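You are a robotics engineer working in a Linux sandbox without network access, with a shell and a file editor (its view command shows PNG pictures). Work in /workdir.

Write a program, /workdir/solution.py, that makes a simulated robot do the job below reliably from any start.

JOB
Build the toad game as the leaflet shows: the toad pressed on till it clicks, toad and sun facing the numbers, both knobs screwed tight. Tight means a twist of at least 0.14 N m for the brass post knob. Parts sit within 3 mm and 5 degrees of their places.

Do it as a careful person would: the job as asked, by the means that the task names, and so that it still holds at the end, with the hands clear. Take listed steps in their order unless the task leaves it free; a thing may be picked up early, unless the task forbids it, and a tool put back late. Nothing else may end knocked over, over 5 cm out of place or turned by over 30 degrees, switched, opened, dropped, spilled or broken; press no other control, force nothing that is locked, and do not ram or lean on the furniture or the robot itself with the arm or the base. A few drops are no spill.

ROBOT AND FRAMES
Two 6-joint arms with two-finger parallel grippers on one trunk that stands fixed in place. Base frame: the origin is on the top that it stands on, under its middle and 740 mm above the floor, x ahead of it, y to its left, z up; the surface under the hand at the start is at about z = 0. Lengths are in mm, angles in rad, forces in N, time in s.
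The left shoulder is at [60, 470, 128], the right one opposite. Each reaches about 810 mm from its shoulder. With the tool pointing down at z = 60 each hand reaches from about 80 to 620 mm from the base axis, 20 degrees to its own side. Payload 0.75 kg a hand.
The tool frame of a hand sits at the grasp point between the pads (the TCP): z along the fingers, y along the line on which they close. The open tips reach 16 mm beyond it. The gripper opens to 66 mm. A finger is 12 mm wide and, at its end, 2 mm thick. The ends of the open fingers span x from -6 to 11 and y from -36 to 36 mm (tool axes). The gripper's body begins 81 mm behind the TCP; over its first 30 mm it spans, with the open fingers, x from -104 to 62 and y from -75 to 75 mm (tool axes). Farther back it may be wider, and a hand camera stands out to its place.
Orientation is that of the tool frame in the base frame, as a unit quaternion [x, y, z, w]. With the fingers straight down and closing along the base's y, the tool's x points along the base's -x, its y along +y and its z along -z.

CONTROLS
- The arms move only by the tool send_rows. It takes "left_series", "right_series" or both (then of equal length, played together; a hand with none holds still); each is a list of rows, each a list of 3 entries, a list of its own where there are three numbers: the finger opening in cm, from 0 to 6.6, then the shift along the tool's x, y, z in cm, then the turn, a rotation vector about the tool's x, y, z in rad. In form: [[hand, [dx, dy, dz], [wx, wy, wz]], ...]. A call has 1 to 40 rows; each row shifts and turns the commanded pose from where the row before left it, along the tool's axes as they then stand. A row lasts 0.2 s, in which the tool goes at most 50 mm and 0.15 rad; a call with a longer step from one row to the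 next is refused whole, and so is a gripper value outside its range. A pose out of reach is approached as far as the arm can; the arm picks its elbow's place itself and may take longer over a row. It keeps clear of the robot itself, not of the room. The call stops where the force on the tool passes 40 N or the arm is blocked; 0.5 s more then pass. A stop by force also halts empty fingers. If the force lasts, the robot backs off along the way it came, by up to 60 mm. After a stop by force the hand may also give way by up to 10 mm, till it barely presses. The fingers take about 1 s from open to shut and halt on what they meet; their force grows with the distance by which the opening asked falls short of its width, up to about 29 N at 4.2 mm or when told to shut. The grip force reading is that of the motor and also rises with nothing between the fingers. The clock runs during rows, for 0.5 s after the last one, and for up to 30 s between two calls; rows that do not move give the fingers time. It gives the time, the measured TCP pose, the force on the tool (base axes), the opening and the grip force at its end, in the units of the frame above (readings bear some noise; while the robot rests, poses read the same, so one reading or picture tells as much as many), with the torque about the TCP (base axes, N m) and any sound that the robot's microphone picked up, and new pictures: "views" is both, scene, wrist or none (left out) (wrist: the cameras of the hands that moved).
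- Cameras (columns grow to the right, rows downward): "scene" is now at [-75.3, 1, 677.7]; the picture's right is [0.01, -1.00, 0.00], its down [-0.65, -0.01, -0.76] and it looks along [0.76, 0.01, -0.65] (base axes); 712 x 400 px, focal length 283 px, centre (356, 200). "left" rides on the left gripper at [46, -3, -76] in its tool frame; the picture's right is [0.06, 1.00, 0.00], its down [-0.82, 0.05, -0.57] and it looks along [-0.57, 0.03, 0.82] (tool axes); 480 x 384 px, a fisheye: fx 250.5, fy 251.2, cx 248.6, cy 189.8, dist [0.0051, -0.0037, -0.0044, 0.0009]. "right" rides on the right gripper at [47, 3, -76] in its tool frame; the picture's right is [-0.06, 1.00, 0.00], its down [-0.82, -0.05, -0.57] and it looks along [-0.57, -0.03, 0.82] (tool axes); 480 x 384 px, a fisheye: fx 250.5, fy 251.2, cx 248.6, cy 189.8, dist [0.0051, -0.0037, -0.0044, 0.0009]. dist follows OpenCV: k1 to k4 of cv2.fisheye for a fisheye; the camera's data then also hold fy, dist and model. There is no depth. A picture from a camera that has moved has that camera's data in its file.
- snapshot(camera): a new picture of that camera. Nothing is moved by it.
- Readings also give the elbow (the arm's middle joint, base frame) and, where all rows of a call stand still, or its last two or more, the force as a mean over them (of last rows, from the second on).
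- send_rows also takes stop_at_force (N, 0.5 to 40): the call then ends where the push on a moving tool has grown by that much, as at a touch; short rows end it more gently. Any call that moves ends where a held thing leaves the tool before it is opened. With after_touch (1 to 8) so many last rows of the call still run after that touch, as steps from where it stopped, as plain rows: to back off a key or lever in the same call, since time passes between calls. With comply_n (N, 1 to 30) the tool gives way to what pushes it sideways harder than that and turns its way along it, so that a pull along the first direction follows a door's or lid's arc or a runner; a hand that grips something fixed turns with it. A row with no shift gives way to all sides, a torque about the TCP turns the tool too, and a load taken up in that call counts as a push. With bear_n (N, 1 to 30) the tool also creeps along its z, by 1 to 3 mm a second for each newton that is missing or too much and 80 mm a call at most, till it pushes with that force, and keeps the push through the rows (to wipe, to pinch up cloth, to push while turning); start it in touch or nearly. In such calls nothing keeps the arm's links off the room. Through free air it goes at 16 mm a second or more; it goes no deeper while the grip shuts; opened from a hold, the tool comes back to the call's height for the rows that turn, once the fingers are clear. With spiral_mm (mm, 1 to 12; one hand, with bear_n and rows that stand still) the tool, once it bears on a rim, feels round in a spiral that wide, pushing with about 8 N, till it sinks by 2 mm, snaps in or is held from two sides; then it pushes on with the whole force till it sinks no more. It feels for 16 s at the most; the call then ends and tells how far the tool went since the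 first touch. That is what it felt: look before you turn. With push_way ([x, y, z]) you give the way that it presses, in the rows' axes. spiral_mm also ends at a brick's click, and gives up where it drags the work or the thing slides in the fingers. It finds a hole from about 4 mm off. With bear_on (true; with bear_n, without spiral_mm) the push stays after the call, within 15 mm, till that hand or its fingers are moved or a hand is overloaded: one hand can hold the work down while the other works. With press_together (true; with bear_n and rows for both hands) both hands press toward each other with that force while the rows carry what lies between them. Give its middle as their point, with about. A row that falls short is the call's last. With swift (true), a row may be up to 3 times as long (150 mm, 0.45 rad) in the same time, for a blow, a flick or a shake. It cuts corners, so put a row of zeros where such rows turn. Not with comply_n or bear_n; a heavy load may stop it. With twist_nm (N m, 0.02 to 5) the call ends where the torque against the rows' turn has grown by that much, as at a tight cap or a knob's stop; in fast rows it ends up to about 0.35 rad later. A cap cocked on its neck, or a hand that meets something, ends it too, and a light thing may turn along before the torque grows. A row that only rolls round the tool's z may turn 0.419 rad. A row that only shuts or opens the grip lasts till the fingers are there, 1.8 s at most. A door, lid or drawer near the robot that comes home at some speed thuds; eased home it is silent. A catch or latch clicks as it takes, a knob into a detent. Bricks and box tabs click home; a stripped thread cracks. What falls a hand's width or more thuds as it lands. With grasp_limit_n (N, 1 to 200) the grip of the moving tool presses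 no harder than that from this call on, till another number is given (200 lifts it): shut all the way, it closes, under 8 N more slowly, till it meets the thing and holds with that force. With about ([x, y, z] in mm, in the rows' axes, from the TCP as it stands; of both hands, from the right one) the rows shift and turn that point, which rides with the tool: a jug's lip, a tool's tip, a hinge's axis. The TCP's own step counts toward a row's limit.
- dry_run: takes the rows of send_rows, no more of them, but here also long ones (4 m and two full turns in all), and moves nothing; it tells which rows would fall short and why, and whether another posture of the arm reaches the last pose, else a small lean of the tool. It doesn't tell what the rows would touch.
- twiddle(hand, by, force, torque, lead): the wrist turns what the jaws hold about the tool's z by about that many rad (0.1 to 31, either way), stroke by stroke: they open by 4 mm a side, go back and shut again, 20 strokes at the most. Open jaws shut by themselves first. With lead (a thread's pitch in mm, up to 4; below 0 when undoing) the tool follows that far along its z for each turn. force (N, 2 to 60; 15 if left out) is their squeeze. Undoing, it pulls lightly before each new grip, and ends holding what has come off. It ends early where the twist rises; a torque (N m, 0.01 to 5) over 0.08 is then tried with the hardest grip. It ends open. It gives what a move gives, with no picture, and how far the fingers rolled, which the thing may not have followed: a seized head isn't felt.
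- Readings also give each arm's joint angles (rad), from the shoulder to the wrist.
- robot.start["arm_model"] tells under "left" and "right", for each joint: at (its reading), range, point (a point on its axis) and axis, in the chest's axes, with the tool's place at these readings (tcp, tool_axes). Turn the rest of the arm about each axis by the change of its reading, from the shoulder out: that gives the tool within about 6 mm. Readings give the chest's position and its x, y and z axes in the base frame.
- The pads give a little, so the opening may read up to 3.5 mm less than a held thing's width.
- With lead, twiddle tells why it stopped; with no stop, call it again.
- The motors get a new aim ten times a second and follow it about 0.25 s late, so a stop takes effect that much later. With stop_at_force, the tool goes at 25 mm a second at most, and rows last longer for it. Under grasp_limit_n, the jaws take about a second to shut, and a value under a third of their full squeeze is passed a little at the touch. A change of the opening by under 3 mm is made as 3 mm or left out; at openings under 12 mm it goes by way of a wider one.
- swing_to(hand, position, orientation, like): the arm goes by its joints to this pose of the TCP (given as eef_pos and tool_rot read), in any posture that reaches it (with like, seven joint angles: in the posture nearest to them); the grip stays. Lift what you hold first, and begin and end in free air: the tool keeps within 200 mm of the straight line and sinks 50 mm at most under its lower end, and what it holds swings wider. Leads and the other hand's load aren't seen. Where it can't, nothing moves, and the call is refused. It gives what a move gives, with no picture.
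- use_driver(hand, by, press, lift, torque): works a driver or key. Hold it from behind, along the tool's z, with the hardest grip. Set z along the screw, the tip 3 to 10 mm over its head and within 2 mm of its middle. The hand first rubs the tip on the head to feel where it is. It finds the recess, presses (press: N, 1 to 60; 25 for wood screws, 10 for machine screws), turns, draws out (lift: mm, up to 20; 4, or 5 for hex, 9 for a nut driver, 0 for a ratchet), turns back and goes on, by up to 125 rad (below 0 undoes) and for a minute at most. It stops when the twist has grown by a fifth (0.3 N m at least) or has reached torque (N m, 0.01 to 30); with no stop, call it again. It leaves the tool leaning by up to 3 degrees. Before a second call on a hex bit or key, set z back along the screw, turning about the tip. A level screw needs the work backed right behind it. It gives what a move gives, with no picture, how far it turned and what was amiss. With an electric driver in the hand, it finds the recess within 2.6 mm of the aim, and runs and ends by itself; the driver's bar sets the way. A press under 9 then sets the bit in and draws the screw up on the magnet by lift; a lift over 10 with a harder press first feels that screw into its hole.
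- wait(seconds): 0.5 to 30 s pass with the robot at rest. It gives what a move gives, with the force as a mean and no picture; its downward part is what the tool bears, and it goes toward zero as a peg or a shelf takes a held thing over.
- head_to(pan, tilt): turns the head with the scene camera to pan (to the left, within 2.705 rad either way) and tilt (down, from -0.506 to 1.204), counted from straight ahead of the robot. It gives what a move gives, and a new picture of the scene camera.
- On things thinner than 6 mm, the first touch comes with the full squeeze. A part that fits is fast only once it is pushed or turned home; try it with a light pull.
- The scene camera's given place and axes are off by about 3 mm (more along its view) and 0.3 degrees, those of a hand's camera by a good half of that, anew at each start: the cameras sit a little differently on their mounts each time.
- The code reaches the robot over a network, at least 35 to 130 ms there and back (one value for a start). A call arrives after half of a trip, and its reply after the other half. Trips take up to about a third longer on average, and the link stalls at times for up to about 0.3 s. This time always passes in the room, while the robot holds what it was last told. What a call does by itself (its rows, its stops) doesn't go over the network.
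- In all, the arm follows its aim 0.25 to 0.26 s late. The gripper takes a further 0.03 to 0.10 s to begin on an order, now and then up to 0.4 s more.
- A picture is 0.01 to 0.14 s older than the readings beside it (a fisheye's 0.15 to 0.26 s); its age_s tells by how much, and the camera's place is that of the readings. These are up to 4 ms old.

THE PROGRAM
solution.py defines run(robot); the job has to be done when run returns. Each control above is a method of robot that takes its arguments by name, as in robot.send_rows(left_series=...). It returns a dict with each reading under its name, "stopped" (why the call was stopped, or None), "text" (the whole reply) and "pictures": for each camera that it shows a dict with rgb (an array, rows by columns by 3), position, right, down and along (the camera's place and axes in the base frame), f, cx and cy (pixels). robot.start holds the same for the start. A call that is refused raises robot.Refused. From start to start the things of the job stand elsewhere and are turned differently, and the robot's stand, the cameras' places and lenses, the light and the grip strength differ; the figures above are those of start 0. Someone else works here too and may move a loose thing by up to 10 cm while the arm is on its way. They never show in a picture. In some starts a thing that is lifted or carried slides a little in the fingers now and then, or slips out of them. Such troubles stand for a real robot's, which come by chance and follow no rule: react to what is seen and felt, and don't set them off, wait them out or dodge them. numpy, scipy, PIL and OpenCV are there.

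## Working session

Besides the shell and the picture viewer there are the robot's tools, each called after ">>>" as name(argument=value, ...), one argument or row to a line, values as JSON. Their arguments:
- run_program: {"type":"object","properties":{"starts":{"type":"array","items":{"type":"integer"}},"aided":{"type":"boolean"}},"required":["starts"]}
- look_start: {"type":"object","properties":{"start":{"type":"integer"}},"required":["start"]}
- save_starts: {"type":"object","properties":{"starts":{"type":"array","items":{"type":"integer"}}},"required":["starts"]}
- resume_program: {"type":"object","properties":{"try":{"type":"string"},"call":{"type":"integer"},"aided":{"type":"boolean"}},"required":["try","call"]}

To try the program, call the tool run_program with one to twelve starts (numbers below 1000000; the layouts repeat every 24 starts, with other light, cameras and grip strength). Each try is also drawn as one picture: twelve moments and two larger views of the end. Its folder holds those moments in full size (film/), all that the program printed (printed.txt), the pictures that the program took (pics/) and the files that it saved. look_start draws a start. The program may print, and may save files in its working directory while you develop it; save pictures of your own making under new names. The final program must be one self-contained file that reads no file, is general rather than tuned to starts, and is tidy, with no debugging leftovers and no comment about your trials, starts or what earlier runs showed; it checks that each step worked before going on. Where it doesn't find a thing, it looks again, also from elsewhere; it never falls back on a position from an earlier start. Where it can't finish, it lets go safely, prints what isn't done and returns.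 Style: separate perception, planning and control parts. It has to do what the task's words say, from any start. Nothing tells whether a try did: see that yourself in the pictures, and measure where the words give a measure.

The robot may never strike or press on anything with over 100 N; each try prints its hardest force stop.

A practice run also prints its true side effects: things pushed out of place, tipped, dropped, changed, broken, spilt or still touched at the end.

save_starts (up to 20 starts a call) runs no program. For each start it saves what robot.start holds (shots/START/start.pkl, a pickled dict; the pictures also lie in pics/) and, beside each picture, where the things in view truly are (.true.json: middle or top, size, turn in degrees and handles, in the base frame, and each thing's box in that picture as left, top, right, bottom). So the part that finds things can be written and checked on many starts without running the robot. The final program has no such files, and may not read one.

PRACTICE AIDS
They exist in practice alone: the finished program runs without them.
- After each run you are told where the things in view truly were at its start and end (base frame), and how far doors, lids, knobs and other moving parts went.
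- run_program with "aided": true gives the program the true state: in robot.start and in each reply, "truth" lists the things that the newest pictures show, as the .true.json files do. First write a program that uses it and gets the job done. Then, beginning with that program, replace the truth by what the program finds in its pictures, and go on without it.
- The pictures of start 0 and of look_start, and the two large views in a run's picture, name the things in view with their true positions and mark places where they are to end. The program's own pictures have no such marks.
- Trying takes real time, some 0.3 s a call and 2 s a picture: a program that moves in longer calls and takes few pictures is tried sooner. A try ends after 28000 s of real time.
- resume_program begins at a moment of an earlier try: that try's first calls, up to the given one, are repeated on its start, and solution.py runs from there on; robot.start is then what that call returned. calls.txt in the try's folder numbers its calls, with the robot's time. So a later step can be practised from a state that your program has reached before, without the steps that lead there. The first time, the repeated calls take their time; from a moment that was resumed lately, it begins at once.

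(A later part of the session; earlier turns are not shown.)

```bash
cd /workdir; for s in 295 296 297 298 301 303; do echo == $s; grep -n "DROP\|Trouble" runs/064_start$s/printed.txt | cut -c1-200 | head -24; done; grep -n "hardest press" runs/064_start303/printed.txt | head -2 | cut -c1-700
```

```text
== 295
120:[316 503 714] DROP deck [6. 1. 8.]
121:[320 508 719] PRINT Trouble: the deck slipped out of the right hand.
122:[320] Trouble: the deck slipped out of the right hand.
190:[490 762 1082] PRINT Trouble: the toad sits askew in the hand.
191:[490] Trouble: the toad sits askew in the hand.
281:[684 1052 1452] DROP bridge [-4.  5.  6.]
282:[688 1057 1456] PRINT Trouble: the bridge slipped out of the left hand.
283:[688] Trouble: the bridge slipped out of the left hand.
354:[836 1270 1727] DROP sun board [-7.  5. 12.]
355:[840 1275 1731] PRINT Trouble: the sun board slipped out of the left hand.
356:[840] Trouble: the sun board slipped out of the left hand.
532:[1226 1991 2777] PRINT Trouble: the knob is not where it was.
533:[1226] Trouble: the knob is not where it was.
== 296
56:[131 289 448] DROP divider [-14.   5.   5.]
57:[135 294 454] PRINT Trouble: the divider slipped out of the left hand.
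58:[135] Trouble: the divider slipped out of the left hand.
100:[241 443 660] PRINT Trouble: no hand gets at the divider.
101:[241] Trouble: no hand gets at the divider.
104:[242 443 662] PRINT Trouble: no hand gets at the divider.
105:[242] Trouble: no hand gets at the divider.
108:[243 443 664] PRINT Trouble: no hand gets at the divider.
109:[243] Trouble: no hand gets at the divider.
112:[244 443 667] PRINT Trouble: no hand gets at the divider.
113:[244] Trouble: no hand gets at the divider.
116:[245 443 669] PRINT Trouble: no hand gets at the divider.
117:[245] Trouble: no hand gets at the divider.
120:[246 443 672] PRINT Trouble: no hand gets at the divider.
121:[246] Trouble: no hand gets at the divider.
124:[247 443 674] PRINT Trouble: no hand gets at the divider.
125:[247] Trouble: no hand gets at the divider.
128:[248 443 677] PRINT Trouble: no hand gets at the divider.
129:[248] Trouble: no hand gets at the divider.
== 297
53:[128 261 402] DROP divider [ 1. 12.  1.]
54:[132 266 407] PRINT Trouble: the divider slipped out of the left hand.
55:[132] Trouble: the divider slipped out of the left hand.
179:[448 670 965] DROP knob [ 1. -3.  5.]
180:[452 675 970] PRINT Trouble: the knob slipped out of the right hand.
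181:[452] Trouble: the knob slipped out of the right hand.
243:[606 969 1370] DROP wheel [-11. -11.   2.]
244:[610 974 1374] PRINT Trouble: the wheel slipped out of the right hand.
245:[610] Trouble: the wheel slipped out of the right hand.
== 298
133:[337 546 767] DROP deck [10.  3.  3.]
134:[341 552 773] PRINT Trouble: the deck slipped out of the right hand.
135:[341] Trouble: the deck slipped out of the right hand.
285:[713 1106 1529] DROP bridge [14.  7. 10.]
286:[717 1112 1535] PRINT Trouble: the bridge slipped out of the left hand.
287:[717] Trouble: the bridge slipped out of the left hand.
355:[848 1305 1785] DROP sun board [ 3. -1.  6.]
356:[852 1311 1790] PRINT Trouble: the sun board slipped out of the left hand.
357:[852] Trouble: the sun board slipped out of the left hand.
== 301
134:[354 540 757] DROP deck [-3.  1.  2.]
135:[358 545 762] PRINT Trouble: the deck slipped out of the right hand.
136:[358] Trouble: the deck slipped out of the right hand.
251:[648 968 1387] DROP wheel [ 7.  2. 12.]
252:[652 975 1392] PRINT Trouble: the wheel slipped out of the right hand.
253:[652] Trouble: the wheel slipped out of the right hand.
396:[966 1378 1904] DROP side board [-6. -6. 15.]
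397:[970 1383 1908] PRINT Trouble: the side board slipped out of the left hand.
398:[970] Trouble: the side board slipped out of the left hand.
== 303
54:[118 258 405] DROP divider [ 1. 12. 10.]
55:[122 263 410] PRINT Trouble: the divider slipped out of the left hand.
56:[122] Trouble: the divider slipped out of the left hand.
165:[419 638 924] DROP knob [1. 8. 9.]
166:[423 644 930] PRINT Trouble: the knob slipped out of the right hand.
167:[423] Trouble: the knob slipped out of the right hand.
200:[504 805 1139] PRINT Trouble: the toad is not where it was.
201:[504] Trouble: the toad is not where it was.
218:[536 885 1246] PRINT Trouble: the toad sits askew in the hand.
219:[536] Trouble: the toad sits askew in the hand.
227:[546 910 1287] PRINT Trouble: the toad sits askew in the hand.
228:[546] Trouble: the toad sits askew in the hand.
273:[647 1059 1486] DROP wheel [-5.  6.  3.]
274:[651 1064 1490] PRINT Trouble: the wheel slipped out of the right hand.
275:[651] Trouble: the wheel slipped out of the right hand.
260:[630 1034 1458] REPLY send_rows None | ["left joints allow a turn about the tool's z of: [1.047, -5.061]", 'heard: snap', 'hardest press of base, trunk or arm so far: 40 N']
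515:[1173 1839 2568] REPLY send_rows stopped in row 14 (left hand): the torque grew by the amount asked; the commanded pose is now the measured one | ["left joints allow a turn about the tool's z of: [3.665, -2.443]", 'hardest press of base, trunk or arm so far: 40 N', 'stopped in row 14 (left hand): the torque grew by the amount asked; the commanded pose is now the measured one']
```

```bash
cd /workdir; cat src/j_job.py; cat src/i_skills.py
```

```text
# =============================================================================
# THE JOB
# =============================================================================
class Job:
    """The leaflet's steps in their order, each tried again when something goes wrong."""
    ATTEMPTS = 10

    def __init__(self, station, planner):
        self.scene, self.station, self.planner = station.scene, station, planner
        self.scout, self.hauler, self.fitter, self.fastener = (skills(station, planner) for skills in (Scout, Hauler, Fitter, Fastener))
        self.parts, self.site, self.unfastened = [], None, None
        self.open_places = {step.kind: list(step.places) for step in STEPS}

    def persist(self, action, *arguments):
        """Tries an action till it works; after each trouble, or a calculation without a solution, the hands are taken clear first."""
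        for attempt in range(self.ATTEMPTS):
            try:
                for arm in sorted(self.station.arms, key=lambda arm: arm.load is not None) if attempt else ():
                    self.fitter.recover(arm)
                return action(*arguments)
            except (Trouble, ValueError) as trouble:
                print(f"Trouble: {trouble}.")
        raise Trouble("there were too many troubles with one step")

    def survey(self):
        self.parts = self.scout.survey()
        self.site = self.planner.work_site()

    def set_cabinet(self):
        self.scout.check_table()
        self.hauler.place_cabinet(self.site)

    def choose(self, step):
        """The part and the place of a step that are easiest to bring together now."""
        def cost(pair):
            spot = Spot(base, base.T @ pair[1])
            return 0.0 if spot.seats(pair[0]) else Router(self.planner, pair[0]).route(spot.T, step.lips[0]).cost

        loose = [part for part in self.parts if part.kind == step.kind and not part.link.pinned]
        for part in loose:
            if part not in self.scene.things:
                self.scout.find_again(part)
        base = self.scene.one(step.base)
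        pairs = list(itertools.product([part for part in loose if part.held] or loose, self.open_places[step.kind]))
        return min(pairs, key=cost) if len(pairs) > 1 else pairs[0]

    def put_in(self, step):
        """Puts one more part of a step into its place, unless it has dropped in there, and lets go of it."""
        distance, angle = gap_between(self.scene.one("cabinet").T, self.site)
        if (distance > 25 or angle > 10 * DEG) and self.open_places["sun board"] and not any(arm.load for arm in self.station.arms):
            self.hauler.place_cabinet(self.site)
        part, place = self.choose(step)
        base, self.station.sounds = self.scene.one(step.base), ""
        spot = Spot(base, base.T @ place)
        if part.held or not spot.seats(part):
            spot = self.fitter.fetch(part, step, place)
            self.fitter.insert(part, spot, step.lips)
            if step.kind == "knob":
                self.fastener.start_knob(part, spot)
            else:
                self.fitter.let_go(part.carrier.arm, spot)
        if step.kind == "knob":
            self.fastener.thread(part, spot, spot.misses(part)[0, 2])
        else:
            self.fitter.check_seat(part, spot)
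        self.unfastened = part, spot, place

    def build_in(self, step):
        """Builds in one more part of a step; a part that is in its place already only has to be made fast."""
        self.scout.check_table()
        if self.unfastened is None or self.unfastened[0] not in self.scene.things:
            self.unfastened = None
            self.put_in(step)
        part, spot, place = self.unfastened
        if step.kind == "toad":
            self.fastener.press_toad(part)
        elif step.kind == "knob":
            self.fastener.screw(part, spot)
        self.open_places[step.kind] = [other for other in self.open_places[step.kind] if other is not place]
        self.unfastened = None
        print(f"Built in: {step.kind}.")

    def ferry(self, knob):
        """Takes a knob over the bare deck to the left arm's side, for later the boards stand in the way."""
        self.scout.check_table()
        if knob not in self.scene.things:
            self.scout.find_again(knob)
        self.fitter.fetch(knob, STEPS[-1], STEPS[-1].places[0], bearer=self.station.arms[0])
        self.fitter.rest(knob, self.planner.free_spot(knob.carrier.arm))

    def take_step(self, step):
        if step.kind == "toad":
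            knobs, shoulder = [part for part in self.parts if part.kind == "knob"], self.station.arms[1].linkage.shoulder
            self.persist(self.ferry, max(knobs, key=lambda knob: norm(knob.middle - shoulder)))
        while self.open_places[step.kind]:
            self.persist(self.build_in, step)

    def build(self):
        self.persist(self.survey)
        self.persist(self.set_cabinet)
        for step in STEPS:
            self.take_step(step)

    def clear_hands(self):
        """Sets down what is held, and takes both arms aside."""
        for arm in self.station.arms:
            self.fitter.withdraw(arm)
            if arm.load is not None:
                self.fitter.put_away(arm)
        for arm in self.station.arms:
            self.fitter.park(arm)


def run(robot):
    station = Station(robot, Scene())
    job = Job(station, Planner(station.scene, station.arms))
    for action in (job.build, functools.partial(job.persist, job.clear_hands)):
        try:
            action()
        except Trouble as trouble:
            print(f"Stopped: {trouble}.")
    undone = [f"{len(places)} x {kind}" for kind, places in job.open_places.items() if places]
    print("Not done: " + ", ".join(undone) + "." if undone else "The toad game is built.")
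# =============================================================================
# CONTROL: skills, which join planning, motion and looking
# =============================================================================
class Skills:
    """The moves that all skills build on."""

    def __init__(self, station, planner):
        self.station, self.planner, self.scene, self.arms = station, planner, station.scene, station.arms

    def travel(self, arm, goal, make_room=True):
        """Takes an arm to a posture by a free path; the other arm is parked if it is in the way."""
        if arm.adrift:
            self.station.recentre(arm)
        path = self.planner.path(arm, goal)
        if path is None and make_room:
            self.park(self.planner.other(arm))
            path = self.planner.path(arm, goal)
        if path is None:
            raise Trouble(f"the {arm.side} arm finds no free path")
        if joint_distance(arm.posture, goal) > 150:
            arm.unlearn()
        stopped = self.station.follow({arm: np.vstack([joint_line(a, b) for a, b in zip(path, path[1:])])})
        if stopped or joint_distance(arm.posture, goal) > 60:
            arm.adrift = True
            raise Trouble(f"the {arm.side} arm was stopped on its way")

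    def park(self, arm):
        rest = arm.linkage.joints(shift(300, arm.linkage.shoulder[1], 240) @ turn(EY, math.pi))
        if joint_distance(rest, arm.posture) > 30:
            self.travel(arm, rest, make_room=False)

    def make_room(self, arm, poses, gap):
        """Parks the other arm if it is empty and nearer than a gap to where this one is to go."""
        other = self.planner.other(arm)
        if other.load is None and self.planner.elbow_room(arm, poses) < gap:
            self.park(other)

    def approach(self, arm, T, *later):
        """Takes a hand to a pose from which it will go straight on to later ones."""
        self.make_room(arm, later, 16)
        self.travel(arm, arm.posture_for(T))

    def glide_to(self, arm, T, pace=16.0):
        self.make_room(arm, [T], min(5, self.planner.elbow_room(arm, [arm.T]) - 1))
        if self.station.follow({arm: self.station.line(arm, T)}, pace):
            raise Trouble(f"the {arm.side} hand met something")

    def open_wide(self, arm):
        """Takes the fingers of an empty hand out of its camera's way."""
        if arm.load is None and arm.asked < OPEN and self.planner.obstacles(arm).clearance(Figure(arm.linkage, OPEN), arm.posture)[0] > 4:
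            self.station.set_fingers([arm], OPEN)

    def look_at(self, arm, thing, target, views, count=1, later=()):
        """Adds views of a thing, from new sides of a point, to earlier ones, if the arm gets there."""
        self.open_wide(arm)
        for posture in self.planner.watch_posts(arm, thing, target, views, count, later):
            self.travel(arm, posture, make_room=not thing.held)
            views.append(self.station.look(arm))
            self.scene.refine(views, COARSE_FIT)

    def let_go(self, arm, spot=None):
        """Opens a hand and draws it back; its load stays on a spot, or with the other hand."""
        thing, arm.load = arm.load, None
        if spot is not None:
            thing.pass_to(spot.base, LEANING)
        self.station.relax(arm)
        self.station.set_fingers([arm], min(max(arm.asked, arm.opening + 14 * (arm.asked == 0)), OPEN))
        self.glide_to(arm, arm.T @ shift(z=-BACK_OFF))

    def withdraw(self, arm):
        """Takes a hand out from among the things, after something has gone wrong."""
        if arm.load is not None:
            self.station.relax(arm)
            if self.planner.obstacles().clearance(arm.figure(), arm.posture)[0] < 8:
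                self.glide_to(arm, moved(arm.T, self.planner.rise(arm) * EZ), pace=8.0)
        elif arm.asked == 0 or self.planner.obstacles(arm).clearance(arm.figure(), arm.posture)[0] < 12:
            self.let_go(arm)


class Scout(Skills):
    """Finds the things."""
    HEAD_TILT = 0.93

    def survey(self):
        """Finds the large things, learns the robot's own errors from them, and looks for the small ones; returns all parts."""
        views = self.calibrate(self.overview())
        parts = self.scene.all("deck", *RACKS)
        for kinds in (("toad", "wheel", "knob", "knob"), ("bridge", "bridge")):
            area, things = HAUNTS[kinds[0]], [Thing(kind) for kind in kinds]
            near = [view for view in views if view.shows_well(self.scene.spots(*area, 20)).mean() > 0.2]
            for thing in self.seek(things, area, near):
                thing.put(shift(*np.mean(area, axis=1)))
            parts += things
        return parts

    def overview(self):
        """Finds the large things in a view of the scene camera; if that fails, with the arms aside and the head turned otherwise."""
        for pan, tilt in ((0.0, 0.0), (0.0, -0.08), (0.12, 0.05), (-0.12, 0.05)):
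            self.station.order("head_to", pan=pan, tilt=self.HEAD_TILT + tilt)
            view = self.station.look()
            try:
                self.scene.find_large_things(view)
                return view
            except Trouble as trouble:
                print(f"Trouble: {trouble}.")
            for arm in self.arms:
                self.travel(arm, arm.linkage.joints(shift(250, arm.linkage.shoulder[1], 340) @ turn(EY, math.pi)))
        raise Trouble("the large things were not found")

    def calibrate(self, overview):
        """Finds the errors of the joint readings and of the cameras' places from views of the large things."""
        views, cabinet = [overview], self.scene.one("cabinet")
        loose = {thing.link: FLAT for thing in self.scene.all(*FURNITURE)}
        loose[overview.chain[1]] = (4.0, 0.4)
        for arm, tray in zip(self.arms, self.scene.all("board tray") + self.scene.all("deck")):
            loose.update({link: (1e-3, 3 * axis + 1e-4) for link, axis in zip(arm.errors, JOINT_AXES)})
            loose[arm.mount] = (0.45, 0.2)
            visited = []
            for landmark in (cabinet, cabinet, cabinet, tray, tray):
                visited.append(self.planner.viewpoint(arm, landmark, visited))
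                self.travel(arm, visited[-1])
                view = self.station.look(arm)
                view.free = {arm.drift: (arm.DRIFT_MM, arm.DRIFT_DEG)}
                arm.drift.set(np.eye(4))
                if self.scene.orient(view, landmark, arm.drift, 9 if len(visited) < 4 else 5) > 0.6:
                    views.append(view)
                    if landmark is cabinet:
                        self.scene.locate(cabinet, views[1:], combos(cabinet.T, turns(EZ, 180)), SETTLED, keep=2)
                    self.scene.refine(views, COARSE_FIT[2:], loose)
            if sum(arm.mount in view.chain for view in views) < 3:
                raise Trouble(f"the {arm.side} hand's camera does not show the things as expected")
        self.station.head.set(overview.chain[1].T)
        return views

    def seek(self, things, area, views=(), fallen=False, looks=4):
        """Looks over an area, from more and more places, till some things are found; returns those that are not."""
        views, missing, unseen = list(views), list(things), self.scene.spots(*area, 20)
        for _ in range(looks):
            for view in views:
                unseen = unseen[~view.shows_well(unseen)]
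            unseen = unseen if len(unseen) > 5 else self.scene.spots(*area, 20)
            arm = self.arms[int(unseen[:, 1].mean() < 0)]
            posture = self.planner.outlook(arm, unseen)
            if posture is None or not missing:
                break
            self.open_wide(arm)
            self.travel(arm, posture)
            views.append(self.station.look(arm))
            self.scene.refine(views[-1:], COARSE_FIT)
            missing = [thing for thing in missing if not self.discover(thing, area, views, fallen)]
        return missing

    def discover(self, thing, area, views, fallen):
        """Searches views for a thing; one that may lie anyhow has to show in a close view too."""
        found = self.scene.search(thing, views, self.scene.spots(*area, 5), fallen)
        if found and fallen:
            try:
                self.look_at(self.arms[int(thing.middle[1] < 0)], thing, thing.middle, views)
            finally:
                self.scene.forget(thing)
            found = self.scene.search(thing, views, self.scene.spots(*area, 5), fallen)
        return found

    def find_again(self, thing):
        """Looks for a lost thing round the place where it was last, and then all over the table."""
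        near = np.clip(thing.middle[:2, None] + (-130, 130), TABLE[:, :1], TABLE[:, 1:])
        tiles = itertools.product(*(zip(cuts, cuts[1:]) for cuts in (np.linspace(*TABLE[0], 3), np.linspace(*TABLE[1], 5))))
        areas = [near, *sorted(tiles, key=lambda tile: norm(np.mean(tile, axis=1) - thing.middle[:2]))]
        for k, area in enumerate(areas):
            if not self.seek([thing], area, [] if thing.kind in SMALL else [self.station.look()], True, 2 if k else 4):
                return
        raise Trouble(f"the {thing.kind} was not found")

    def check_table(self):
        """Makes sure that the large things stand where they are thought to, and finds those again that do not."""
< truncated lines 299-403 >
...thing, "is not where it was")
            distance, angle = gap_between(planned, thing.T @ grasp.pose)
            if angle > 16 * DEG or distance > 12 and thing.kind in SMALL and not thing.held:
                raise Trouble(f"the {thing.kind} lies otherwise than planned")
            miss = station.settle(arm, thing.T @ grasp.pose @ shift(z=-back), tolerance=1.5 if back else 0.8, tries=1 if back else 4)
        if miss > station.BLOCKED_MM:
            thing.failed_grasps.append(grasp.pose)
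            raise Trouble(f"the hand did not get round the {thing.kind}")
        station.set_fingers([arm], 0)
        if not 0.7 * grasp.width - 1.2 < arm.opening < grasp.width + 7:
            thing.failed_grasps.append(grasp.pose)
            station.set_fingers([arm], max(grasp.gape, min(arm.opening + 8, OPEN)))
            self.let_go(arm)
            raise self.miss(thing, "was not gripped")
        aside = (arm.T @ shift(y=apply(inv(arm.T) @ thing.T @ grasp.pose, PAD)[1]))[:3, 3] - arm.T[:3, 3]
        thing.put(moved(thing.T, -aside))
        thing.pass_to(Grip(arm), FAST)
        thing.carrier.square_up(thing)
        arm.load = thing

    def lift(self, arm):
        """Raises a hand straight up, till what it holds is clear of everything."""
        self.glide_to(arm, moved(arm.T, self.planner.rise(arm) * EZ))
        self.check_sight(arm.load, [self.station.look(arm)])

    def lower(self, thing, T, pace=4.0):
        """Lets a held thing down slowly, to where it may touch."""
        arm = thing.carrier.arm
        thing.carrier.renew()
        if self.station.follow({arm: self.station.line(arm, T)}, pace, free=False, exact=True):
            raise Trouble(f"the {thing.kind} was stopped on its way down")

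    def check_room(self, thing, spot):
        """Makes sure that the hand can still bring a thing, as it now sits in the fingers, down on a spot."""
        arm, T = thing.carrier.arm, spot.tool(thing, 0)
        if not self.planner.has_room(arm, T) or self.planner.elbow_room(arm, [T]) < 0:
            raise Trouble(f"the {thing.kind} sits askew in the hand")

    def rest(self, thing, ground):
        """Sets a held thing down."""
        arm = thing.carrier.arm
        self.approach(arm, ground.tool(thing, LIFT), ground.tool(thing, 0))
        self.observe(thing, ground, LIFT, count=1)
        self.check_room(thing, ground)
        self.station.settle(arm, ground.tool(thing, 8), tolerance=1.5, tries=2)
        self.lower(thing, ground.tool(thing, -2.5))
        self.let_go(arm, ground)
        thing.put(moved(ground.T, (thing.middle - apply(ground.T, thing.shape.centre)) * (1, 1, 0)))
        self.scene.set_down(thing)

    def put_away(self, arm):
        """Lets a load down on the bare table, as far as the hand gets, and lets go; how it then lies is not known."""
        thing, spot = arm.load, self.planner.free_spot(arm)
        height = next((height for height in span(0, 60, 3) if self.planner.has_room(arm, spot.tool(thing, height - 6))), 60)
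        self.approach(arm, spot.tool(thing, height + LIFT), spot.tool(thing, height))
        self.glide_to(arm, spot.tool(thing, height), pace=6.0)
        self.scene.forget(thing)
        self.let_go(arm)

    def recover(self, arm):
        """Takes a hand clear after a trouble; a small thing that gives trouble again and again is set down, to be taken anew."""
        self.withdraw(arm)
        if arm.load is not None and arm.load.kind in SMALL:
            arm.load.carrier.troubles += 1
            if arm.load.carrier.troubles >= 3:
                self.put_away(arm)

    def hand_over(self, thing, T, taker):
        giver = thing.carrier.arm
        self.travel(giver, giver.posture_for(T @ inv(thing.in_hand)))
        self.take(thing, taker)
        self.let_go(giver)

    def observe(self, thing, spot, height, count=2):
        """Views of a held thing over its place: through its own hand's camera, and through the other's from so many sides."""
        arm = thing.carrier.arm
        views = [self.station.look(arm)]
        self.check_sight(thing, views)
        later = [arm.posture_for(spot.tool(thing, 0) @ shift(z=-back)) for back in (0, BACK_OFF)]
        self.look_at(self.planner.other(arm), thing, apply(spot.T, height * EZ), views, count, later)
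        if not self.check_sight(thing, views):
            raise Trouble(f"the {thing.kind} has shifted in the hand")
        if spot.base is not None and self.scene.evidence(views, spot.base)[0] < 0.45:
            raise Trouble(f"the {spot.base.kind} is not where it was")
        return views

    def watch(self, thing, earlier=()):
        """Looks through both hands' cameras, and fits what shows to these and to earlier views; returns the views that hold."""
        views = [self.station.look(arm) for arm in self.arms]
        self.scene.refine([*earlier, *views], COARSE_FIT[1:])
        if not thing.held or self.scene.evidence(views, thing)[0] > 0.48:
            return [*earlier, *views]
        if not self.check_sight(thing, views):
            raise Trouble(f"the {thing.kind} has shifted in the hand")
        return views

    def aim(self, thing, spot, height, views, aside):
        """Brings a held thing to a height over its place, as the cameras see it; returns the views so far."""
        for _ in range(4):
            self.check_room(thing, spot)
            self.station.settle(thing.carrier.arm, spot.tool(thing, height, aside), tolerance=0.55, tries=6)
            views = self.watch(thing, views)
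            if np.abs(spot.misses(thing)[:, :2] - aside[:2]).max() < 0.9:
                break
        return views

    def pass_lip(self, thing, spot, lip, views):
        """Lowers a held thing past a height at which it may catch; where it does, it is raised and aimed anew."""
        arm = thing.carrier.arm
        for attempt, aside in enumerate(self.ASIDES):
            views = self.aim(thing, spot, lip + 3, views, aside)
            self.lower(thing, spot.tool(thing, lip - 7, aside))
            views = self.watch(thing)
            if spot.misses(thing)[:, 2].max() < lip - 3.5:
                return views
            self.glide_to(arm, moved(arm.T, (lip + 6 - spot.misses(thing)[:, 2].min()) * EZ), pace=8.0)
            if attempt % 2:
                views = self.observe(thing, spot, lip + 5)
        raise Trouble(f"the {thing.kind} does not go in")

    def insert(self, thing, spot, lips):
        """Brings a held thing into its place, past the heights at which it may catch."""
        arm = thing.carrier.arm
        self.approach(arm, spot.tool(thing, lips[0] + 15), spot.tool(thing, 0))
        self.station.settle(arm, spot.tool(thing, lips[0] + 15), tolerance=1.5, tries=3)
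        views = self.observe(thing, spot, lips[0] + 5)
        for lip in lips:
            views = self.pass_lip(thing, spot, lip, views)
        home = spot.tool(thing, 3.0 if thing.kind == "knob" else -2.5)
        if thing.kind == "wheel":  # Its play in the forks makes up for that of the deck in the cabinet.
            home = moved(home, 0.7 * (self.scene.one("cabinet").T - spot.base.T)[:3, 3] * (1, 1, 0))
        self.lower(thing, home, pace=6.0)
        if spot.misses(thing)[:, 2].max() > 11:
            raise Trouble(f"the {thing.kind} stuck on its way in")

    def check_seat(self, thing, spot):
        """Looks whether a part that was let go sits in its place; it is then taken as built in."""
        views = self.watch(thing)
        self.scene.locate(thing, views, np.array([thing.T, spot.T]), LEANING, keep=2)
        if not self.check_sight(thing, views):
            raise self.miss(thing, "is not where it was let go")
        if not spot.seats(thing):
            raise Trouble(f"the {thing.kind} does not sit in its place")
        thing.pin(Spot(spot.base, thing.T) if thing.kind == "wheel" else spot)

    def fetch(self, thing, step, place, bearer=None):
        """Gets a part, by whatever legs that takes, into a hand that can put it into a place, or into a bearer's; returns the spot."""
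        base, last_way = self.scene.one(step.base), None
        for _ in range(12):
            route = Router(self.planner, thing).route(base.T @ place, step.lips[0], last_way)
            if not thing.held:
                hold = route.hold if route.cost < math.inf else Router(self.planner, thing, tight_grasps(thing.kind, self.planner.random)).any_hold()
                self.take(thing, hold)
                self.lift(hold.arm)
                continue
            if route.cost == math.inf:
                self.put_away(thing.carrier.arm)
                raise Trouble(f"there is no way to bring the {thing.kind} to its place")
            if route.way == "fit" or route.way == "rest" and route.hold.arm is bearer:
                return Spot(base, thing.stand_for(route.target))
            if route.way == "rest":
                T = thing.stand_for(route.target)
                self.rest(thing, Spot(self.scene.ground(T[None, :3, 3])[1][0], T))
            else:
                self.hand_over(thing, route.target, route.taker)
            last_way = route.way
        raise Trouble(f"the {thing.kind} did not get into a hand that can fit it")


class Fastener(Skills):
    """Presses the toad on and screws the knobs down."""
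    KNOB_GAPE, KNOB_GRIP_Z, THREAD_Z, FLAT_TO_FLAT = 38.0, 20.5, 6.0, 45 * DEG
    TIGHT_NM, HELD_DOWN_N = 0.21, 9.0

    def __init__(self, station, planner):
        super().__init__(station, planner)
        self.vain_presses = 0

    def clicked(self):
        return any(word in self.station.sounds for word in ("snap", "click"))

    def press_toad(self, toad):
        """Presses on the toad's back with the fingertips till it clicks; harder, once that has failed twice."""
        station = self.station
        arm, tool = self.planner.press_post(toad)
        station.set_fingers([arm], 24)
        self.approach(arm, toad.T @ shift(z=30) @ tool, toad.T @ tool)
        self.scene.refine([station.look(arm)], COARSE_FIT)
        station.settle(arm, toad.T @ tool, tolerance=1.0, tries=4)
        station.bear(arm, 30)
        for depth in (26, 34, 42) if self.vain_presses >= 2 else ():
            if not self.clicked():
                station.relax(arm)
                station.follow({arm: station.line(arm, moved(arm.T, -depth * EZ))}, 3.0, free=False)
        station.relax(arm)
        station.set_fingers([arm], 40)
        self.glide_to(arm, moved(arm.T, 35 * EZ))
        if not self.clicked():
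            self.vain_presses += 1
            raise Trouble("the toad did not click")
        print("The toad has clicked.")

    @staticmethod
    def thread(knob, spot, height):
        """Takes a knob as standing on its stud, at a height."""
        knob.pass_to(spot.base, THREADED)
        knob.put(spot.T @ shift(z=height))

    def start_knob(self, knob, spot):
        """Presses a knob, which is held on its stud, down and turns it; opens the hand once a light pull shows that the thread has taken."""
        arm, station = knob.carrier.arm, self.station
        angles = np.linspace(0, min(self.planner.roll_room(arm, knob, self.KNOB_GAPE)[1], 2.0), 14)
        axis = inv(arm.T) @ spot.T
        station.play({arm: arm.commanded @ axis @ shift(z=-2.5) @ turn(EZ, -angles) @ inv(axis)}, twist_nm=0.15)
        station.relax(arm)
        height = arm.T[2, 3]
        station.follow({arm: station.line(arm, moved(arm.T, 4.5 * EZ))}, 3.0, free=False)
        if arm.T[2, 3] > height + 2.6 and arm.force[2] > -self.HELD_DOWN_N:
            station.roll(arm, -angles[-1] - 0.2, 0.2)
            raise Trouble("the knob's thread did not take")
        station.relax(arm)
        arm.load = None
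        self.thread(knob, spot, self.THREAD_Z)
        station.set_fingers([arm], self.KNOB_GAPE)

    def tighten(self, arm, knob):
        """Turns on in small steps, at most from one of the knob's flats to the next; returns whether the twist rose to that of a tight knob."""
        self.station.relax(arm)
        readings = 0
        for _ in span(0, min(self.planner.roll_room(arm, knob, self.KNOB_GAPE)[1] + 0.1, self.FLAT_TO_FLAT), 0.03):
            self.station.roll(arm, 0.03, 0.03)
            readings = readings + 1 if arm.twist > self.TIGHT_NM else 0
            if readings == 2:
                print(f"The knob stands a twist of {arm.twist:.2f} N m.")
                return True
        return False

    def stroke(self, arm, knob, spot, gently):
        """Turns the open hand back, by only one flat of the knob for a gentle stroke, grips anew and turns on; returns whether it became tight."""
        station = self.station
        station.roll(arm, -min(self.planner.roll_room(arm, knob, self.KNOB_GAPE)[0], self.FLAT_TO_FLAT + 0.1 if gently else math.inf), 0.41)
        views = [station.look(arm)]
        self.scene.refine(views, COARSE_FIT)
        if self.scene.evidence(views, knob)[0] < 0.4:
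            self.scene.forget(knob)
            raise Trouble("the knob is not on its stud")
        height, down = spot.misses(knob)[0, 2], turn(EY, math.pi)
        station.settle(arm, knob.T @ flat(0, 0, yaw_of(inv(knob.T) @ arm.T @ down), self.KNOB_GRIP_Z) @ down, tolerance=1.2, tries=2)
        station.set_fingers([arm], 0)
        if not 20 < arm.opening < 30:
            raise Trouble("the knob was not gripped")
        station.relax(arm)
        if height > self.THREAD_Z - 0.5:
            station.play({arm: [arm.commanded @ shift(z=3)]})
        room = self.planner.roll_room(arm, knob, self.KNOB_GAPE)[1] - 0.3
        stopped = station.roll(arm, *((0.4, 0.04) if gently else (room, 0.3 if height > 3 else 0.15)), twist_nm=0.12)
        tight = bool(stopped) and self.tighten(arm, knob)
        station.relax(arm)
        station.set_fingers([arm], self.KNOB_GAPE)
        return tight and height < 2.8

    def screw(self, knob, spot):
        """Screws a knob that stands on its stud down, till it has proved tight in two grips running."""
        arm = self.arms[int(spot.T[1, 3] < self.scene.one("cabinet").T[1, 3])]
        self.park(self.planner.other(arm))
        if norm(apply(inv(knob.T), arm.T[:3, 3]) - self.KNOB_GRIP_Z * EZ) > 15:
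            tools = combos(knob.T, shift(z=self.KNOB_GRIP_Z + BACK_OFF), turns(EZ, 30), turn(EY, math.pi))
            tool = tools[np.nanargmin(np.abs(arm.linkage.joints(tools)[:, 5]))]
            self.station.set_fingers([arm], self.KNOB_GAPE)
            self.travel(arm, arm.posture_for(tool))
            self.scene.refine([self.station.look(arm)], COARSE_FIT)
            self.glide_to(arm, tool @ shift(z=BACK_OFF - 6))
        tight = False
        for _ in range(14):
            was_tight, tight = tight, self.stroke(arm, knob, spot, gently=tight)
            if was_tight and tight:
                knob.pin(spot)
                return self.let_go(arm)
        raise Trouble("the knob did not become tight")
```

```bash
cd /workdir; sed -n 196,266p runs/064_start303/printed.txt | cut -c1-330; tail -5 runs/064_start303/printed.txt | cut -c1-400
```

```text
[500 798 1127] table [('cabinet', 0.94), ('deck tray', 0.92), ('leaflet', 0.54), ('board tray', 0.94)]
[500 798 1128] ROUTE toad right fit 8.5 pad[ 0  0 14] lean30 w45 (400.3 52.5 66.0 | 0.0 -0.0 90.7) None
[504 805 1139] sight toad False [0.33 0.  ] (572.0 -182.1 41.8 | -137.3 30.3 -76.9) 
[504 805 1139]   true toad [581.0, -249.0, 34.0] 88.0 0 [5.0, 62.0] believed (572.0 -182.1 41.8 | -137.3 30.3 -76.9) [ 591. -168.   26.]
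[504 805 1139] PRINT Trouble: the toad is not where it was.
[504] Trouble: the toad is not where it was.
[505 805 1143] table [('cabinet', 0.95), ('deck tray', 0.91), ('leaflet', 0.57), ('board tray', 0.94)]
[509 819 1160] search toad True (571.0 -252.3 5.0 | 0.0 0.0 88.7) [0.73 0.84]
[512 830 1183] search toad True (571.0 -252.0 5.0 | 0.0 0.0 88.0) [0.63 0.9 ]
[512 830 1184] ROUTE toad right fit 8.7 pad[ 0  0 14] lean30 w45 (400.4 53.4 66.0 | -0.0 -0.0 90.7) None
[516 852 1199] sight toad True [0.73 0.9 ] (569.3 -254.3 5.0 | 0.0 -0.0 87.1) 
[517 854 1201] settle miss right 2.9 [-2.1 -0.7 -1.9] [-5.1 -1.6  2. ] q [ 0.41  0.44  1.68 -0.04  0.5   0.07] dq [ 0. -2.  9.  2. -3. -1.] bias [-1.  1.  1.  0. -0. -2.]
[519 856 1203] sight toad True [0.73 0.88] (568.3 -254.5 5.0 | 0.0 -0.0 86.5) 
[522 860 1206] fingers 0 [42.0]
[525 862 1211] in hand (0.00 0.00 0.00 | 0.00 0.00 0.00)
[525 862 1211] sight toad True [0.61 0.91] (561.5 -256.0 25.9 | 5.9 -0.1 88.8) 
[525 862 1212] ROUTE toad right fit 6.9 pad[ 1 -5 13] lean35 w42 (400.1 53.6 66.0 | -0.0 0.0 90.9) None
[529 870 1222] in hand (-0.00 0.00 0.00 | 0.00 0.00 0.00)
[529 870 1222] sight toad True [0.64 0.86] (400.9 55.4 92.8 | 0.2 -0.4 91.7) 
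[536 885 1245] in hand (0.00 0.00 0.00 | 0.00 0.00 0.00)
[536 885 1246] sight toad True [0.69 0.87] (401.2 55.2 92.6 | 0.1 -3.3 102.8) 
[536 885 1246] observed 3 x -2.6..9.4 y -6.8..4.0 z 24.9..27.6 (2.35 0.54 -5.32 | -12.07 3.38 -8.95) [0.89 0.97]
[536 885 1246] PRINT Trouble: the toad sits askew in the hand.
[536] Trouble: the toad sits askew in the hand.
[540 894 1258] table [('cabinet', 0.94), ('deck tray', 0.94), ('leaflet', 0.55), ('board tray', 0.91)]
[540 894 1264] ROUTE toad right rest 17.1 pad[ 0 -6 12] lean35 w42 (430.0 10.0 66.0 | 0.0 0.0 90.0) None
[543 904 1275] in hand (0.00 0.00 0.00 | 0.00 0.00 0.00)
[543 904 1276] sight toad True [0.75 0.86] (430.5 9.2 92.2 | 0.1 -0.7 92.4) 
[546 910 1287] in hand (0.58 -0.61 1.58 | 0.89 -0.13 0.63)
[546 910 1287] sight toad True [0.71 0.86] (431.0 9.4 91.1 | 0.9 -0.9 94.3) 
[546 910 1287] observed 2 x -2.2..2.0 y -3.5..0.3 z 24.1..25.5 (2.17 0.55 -4.95 | -14.86 3.12 -11.40) [0.91 0.96]
[546 910 1287] PRINT Trouble: the toad sits askew in the hand.
[546] Trouble: the toad sits askew in the hand.
[550 917 1295] table [('cabinet', 0.93), ('deck tray', 0.94), ('leaflet', 0.55), ('board tray', 0.93)]
[550 917 1301] ROUTE toad right rest 17.0 pad[ 0 -5 11] lean36 w42 (427.5 87.5 66.0 | 0.0 0.0 135.0) None
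[554 932 1320] in hand (0.00 0.00 0.00 | 0.00 0.00 0.00)
[554 932 1320] sight toad True [0.73 0.87] (425.5 92.0 109.8 | -2.0 0.7 136.1) 
[557 939 1333] in hand (-0.00 0.00 0.00 | 0.00 0.00 0.00)
[557 939 1333] sight toad True [0.69 0.89] (426.5 91.5 110.0 | -2.0 0.6 133.9) 
[557 939 1333] observed 2 x 3.8..4.8 y -2.1..-1.2 z 42.6..44.8 (3.48 1.14 -4.15 | -13.03 3.29 -10.80) [0.9  0.92]
[559 945 1341] settle miss right 9.2 [-8.7  5.7 11.7] [-5.6 -6.5  2.2] q [ 1.04  0.79  0.88 -0.2   0.85  0.17] dq [ 14. -21.   7.   4.  -5.  -6.] bias [ 6. -6.  6.  2. -2. -2.]
[568 952 1349] lowered (-6.80 5.90 -11.49 | -0.32 -1.14 -0.41) [ -9.2 -13.7   2.2]
[571 956 1354] ROUTE toad left fit 2.9 pad[ 0  0 14] lean10 w45 (400.3 52.0 66.3 | 0.0 -0.1 90.7) None
[576 970 1365] sight toad True [0.66 0.98] (426.1 91.0 66.2 | 0.1 0.1 137.9) 
[579 973 1368] sight toad True [0.62 0.98] (427.2 90.2 66.4 | 0.0 0.1 138.3) 
[584 979 1372] fingers 0 [41.7]
[587 982 1377] in hand (0.00 0.00 0.00 | 0.00 0.00 0.00)
[587 982 1377] sight toad True [0.61 0.96] (427.1 90.7 88.2 | 0.1 -1.4 138.3) 
[587 982 1377] ROUTE toad left fit 1.9 pad[ 0  0 13] lean10 w42 (401.1 51.8 66.3 | 0.0 -0.1 90.5) None
[590 987 1385] in hand (0.00 0.00 0.00 | 0.00 0.00 0.00)
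[590 987 1385] sight toad True [0.66 0.95] (401.6 53.0 92.6 | -1.1 0.4 90.3) 
[597 998 1405] in hand (0.00 0.00 0.00 | 0.00 0.00 0.00)
[597 998 1406] sight toad True [0.67 0.93] (399.2 53.0 92.6 | -0.1 1.1 88.4) 
[597 998 1406] observed 3 x 0.0..1.9 y -0.2..1.4 z 25.7..26.6 (-0.59 -0.12 0.34 | -0.24 -0.28 1.72) [0.91 0.97]
[603 1008 1419] watch x 0.1..0.4 y 0.1..0.3 z 13.8..14.0 | x -0.0..0.1 y 0.4..0.5 z 14.3..14.7 [0.63 0.94]
[604 1008 1421] slow swing 2.0
[608 1013 1426] lowered (-0.01 -0.10 0.80 | -0.17 -0.01 -0.16) [ 0.3 -2.  -0.5]
[612 1015 1432] watch x -0.0..0.1 y -0.2..-0.1 z 4.1..4.3 | x -0.7..0.3 y -0.4..0.5 z 3.7..4.4 [0.64 0.94]
[615 1018 1437] lowered (1.28 0.64 -3.86 | -0.28 0.34 -0.18) [ 0.3 -0.2  9.1]
[615 1018 1437] INSERTED toad x -0.8..-0.7 y -0.7..-0.6 z 1.3..1.9
[621 1022 1445] watch x -0.8..-0.7 y -0.7..-0.6 z 1.3..1.9 | x -0.8..-0.2 y -0.2..0.3 z 1.2..2.0 [0.74 0.93]
[621 1022 1446] sight toad True [0.75 0.93] (399.8 51.7 68.0 | 0.8 0.1 91.2) x -0.8..-0.2 y -0.2..0.4 z 1.3..2.2
[621 1022 1446]   true cabinet [436.0, 55.0, 59.0] 91.0 0 [0.0, 117.0] believed (429.4 52.5 0.0 | -0.0 -0.0 90.8) [429.  53.  58.]
[621 1022 1446]   true toad [410.0, 54.0, 96.0] 92.0 0 [67.0, 124.0] believed (399.9 52.2 66.3 | -0.1 0.0 90.5) [403.  52.  94.]
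[630 1034 1458] REPLY send_rows None | ["left joints allow a turn about the tool's z of: [1.047, -5.061]", 'heard: snap', 'hardest press of base, trunk or arm so far: 40 N']
[633 1038 1462] PRINT The toad has clicked.
[633] The toad has clicked.
[633 1038 1462] PRINT Built in: toad.
[633] Built in: toad.
[633 1038 1462] ===== build_in wheel
[633 1038 1462] CHECKPOINT
[1372] Built in: knob.
[1372 2102 2988] ===== clear_hands ()
[1372 2102 2988] CHECKPOINT
[1373 2106 2991] PRINT open {} calls 1373 t 2106 real 2991
[1373] open {} calls 1373 t 2106 real 2991
```

```bash
cd /workdir; sed -n 172,285p src/i_skills.py
```

```text
        raise Trouble(f"the {thing.kind} was not found")

    def check_table(self):
        """Makes sure that the large things stand where they are thought to, and finds those again that do not."""
        def doubtful(view):
            self.scene.refine([view], COARSE_FIT)
            return [thing for thing in self.scene.all(*FURNITURE, "leaflet")
                    if self.scene.evidence([view], thing)[0] < (0.75 if thing.kind == "cabinet" else 0.5)]

        if doubtful(self.station.look()):
            for arm in self.arms:
                self.park(arm)
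            view = self.station.look()
            for thing in doubtful(view):
                if not self.scene.find_near(thing, view) and thing.kind == "cabinet":
                    raise Trouble("the cabinet was lost from sight")


class Hauler(Skills):
    """Slides the cabinet over the table."""
    MOST_LEAD, MOST_CREEP = np.array([25, 25, 0, 0, 0, 14 * DEG]), 10.0

    def haul(self, track):
        """Moves the hands, which hold the cabinet, along a track, led by as much as it trails, till a post has crept in the fingers."""
        station, cabinet = self.station, self.scene.one("cabinet")
        planned = [inv(track[0]) @ arm.linkage.tool(arm.posture) for arm in self.arms]
        holds = first = np.array([inv(cabinet.T) @ arm.T for arm in self.arms])
        course, lead = track[:1], np.zeros(6)
        for stretch in np.array_split(track[1:], math.ceil((len(track) - 1) / 4)):
            course = np.vstack([course[-1:], stretch @ step_pose(lead)])
            stopped = station.follow({arm: arm.linkage.joints(course @ hold, limited=False) for arm, hold in zip(self.arms, planned)}, 16, free=False)
            middle = blend(*[arm.T for arm in self.arms] @ inv(holds), 0.5)
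            cabinet.put(flat(*middle[:2, 3], yaw_of(middle)))
            self.scene.refine([station.look(arm) for arm in self.arms], COARSE_FIT, {cabinet.link: FLAT})
            holds = np.array([inv(cabinet.T) @ arm.T for arm in self.arms])
            lead = np.clip(lead + 0.8 * step_between(cabinet.T, stretch[-1]), -self.MOST_LEAD, self.MOST_LEAD)
            if stopped or np.abs(holds - first)[:, :2, 3].max() > self.MOST_CREEP:
                break
        for arm in self.arms:
            station.recentre(arm)

    def drag(self, track, grips):
        """Slides the cabinet along a track by two of its posts."""
        station, cabinet = self.station, self.scene.one("cabinet")
        hands = list(zip(self.arms, grips))
        station.set_fingers(self.arms, POST_OPENING)
        for arm, grip in hands:
            self.travel(arm, arm.posture_for(moved(cabinet.T @ grip, POST_RISE * EZ)))
        views = [station.look(arm) for arm in self.arms]
        self.scene.refine(views, COARSE_FIT)
        if self.scene.evidence(views, cabinet)[0] < 0.55:
            return
        for rise in (POST_RISE - 5, POST_RISE - 15, 0):
            goals = {arm: arm.posture_for(moved(cabinet.T @ grip, rise * EZ)) for arm, grip in hands}
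            stopped = station.follow({arm: np.linspace(arm.posture, goal, 8) for arm, goal in goals.items()}, 12)
            if stopped or rise == 0 and any(gap_between(arm.linkage.tool(goal), arm.linkage.tool(arm.posture))[0] > 8 for arm, goal in goals.items()):
                raise Trouble("a hand met the cabinet")
        station.set_fingers(self.arms, 0)
        if all(17 < arm.opening < 30 for arm in self.arms):
            self.haul(track)
        station.set_fingers(self.arms, POST_OPENING)
        station.follow({arm: np.linspace(arm.posture, arm.posture_for(moved(arm.T, POST_RISE * EZ)), 8) for arm in self.arms}, 16)

    def place_cabinet(self, goal):
        """Slides the cabinet to a pose, in as many pulls as that takes."""
        cabinet = self.scene.one("cabinet")
        for _ in range(10):
            distance, angle = gap_between(cabinet.T, goal)
            if distance < 9 and angle < 4 * DEG:
                return
            self.drag(*self.planner.next_pull(goal))
            view = self.station.look()
            if not self.scene.find_near(cabinet, view):
                raise Trouble("the cabinet was lost from sight")
            self.scene.refine([view], COARSE_FIT, {thing.link: FLAT for thing in self.scene.all(*FURNITURE)})
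        raise Trouble("the cabinet did not come to its place")


class Fitter(Skills):
    """Takes the parts and builds them in."""
    ASIDES = np.array([(0, 0, 0)] * 2 + [(side * x, side * y, 0) for x, y in ((0, 0.9), (0.9, 0.4), (0, 1.8), (1.8, -0.4)) for side in SIGNS])
    SURE_EDGES = {"toad": 0.6, "wheel": 0.72, "bridge": 0.72, "knob": 0.72}

    def check_sight(self, thing, views):
        """Fits a thing, and what is round it, to new views; it must show about where it is thought to be."""
        self.scene.refine(views, COARSE_FIT)
        edges = self.scene.evidence(views, thing)[0]
        if edges < (0.75 if thing.held else self.SURE_EDGES.get(thing.kind, 0)):
            (self.scene.find_in_hand if thing.held else self.scene.find_close_by)(thing, views)
            self.scene.refine(views, FINE_FIT if thing.held else COARSE_FIT[1:])
        edges, colours = self.scene.evidence(views, thing)
        return edges > 0.5 and edges + 0.5 * colours > 0.72

    def miss(self, thing, what):
        """The trouble with a thing that was not there to be taken; one that lies about counts as lost."""
        if not thing.held:
            self.scene.forget(thing)
        return Trouble(f"the {thing.kind} {what}")

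    def take(self, thing, hold):
        """Closes a hand on a thing, looking at it twice on the way in."""
        arm, grasp, station, views = hold.arm, hold.grasp, self.station, []
        planned = thing.T @ grasp.pose
        station.set_fingers([arm], grasp.gape)
        self.approach(arm, planned @ shift(z=-BACK_OFF), planned)
        for back in (22, 0):
            views.append(station.look(arm))
            if not self.check_sight(thing, views) or not self.scene.evidence(views[-1:], thing)[0] > 0.4:
                raise self.miss(thing, "is not where it was")
            distance, angle = gap_between(planned, thing.T @ grasp.pose)
            if angle > 16 * DEG or distance > 12 and thing.kind in SMALL and not thing.held:
                raise Trouble(f"the {thing.kind} lies otherwise than planned")
            miss = station.settle(arm, thing.T @ grasp.pose @ shift(z=-back), tolerance=1.5 if back else 0.8, tries=1 if back else 4)
        if miss > station.BLOCKED_MM:
```

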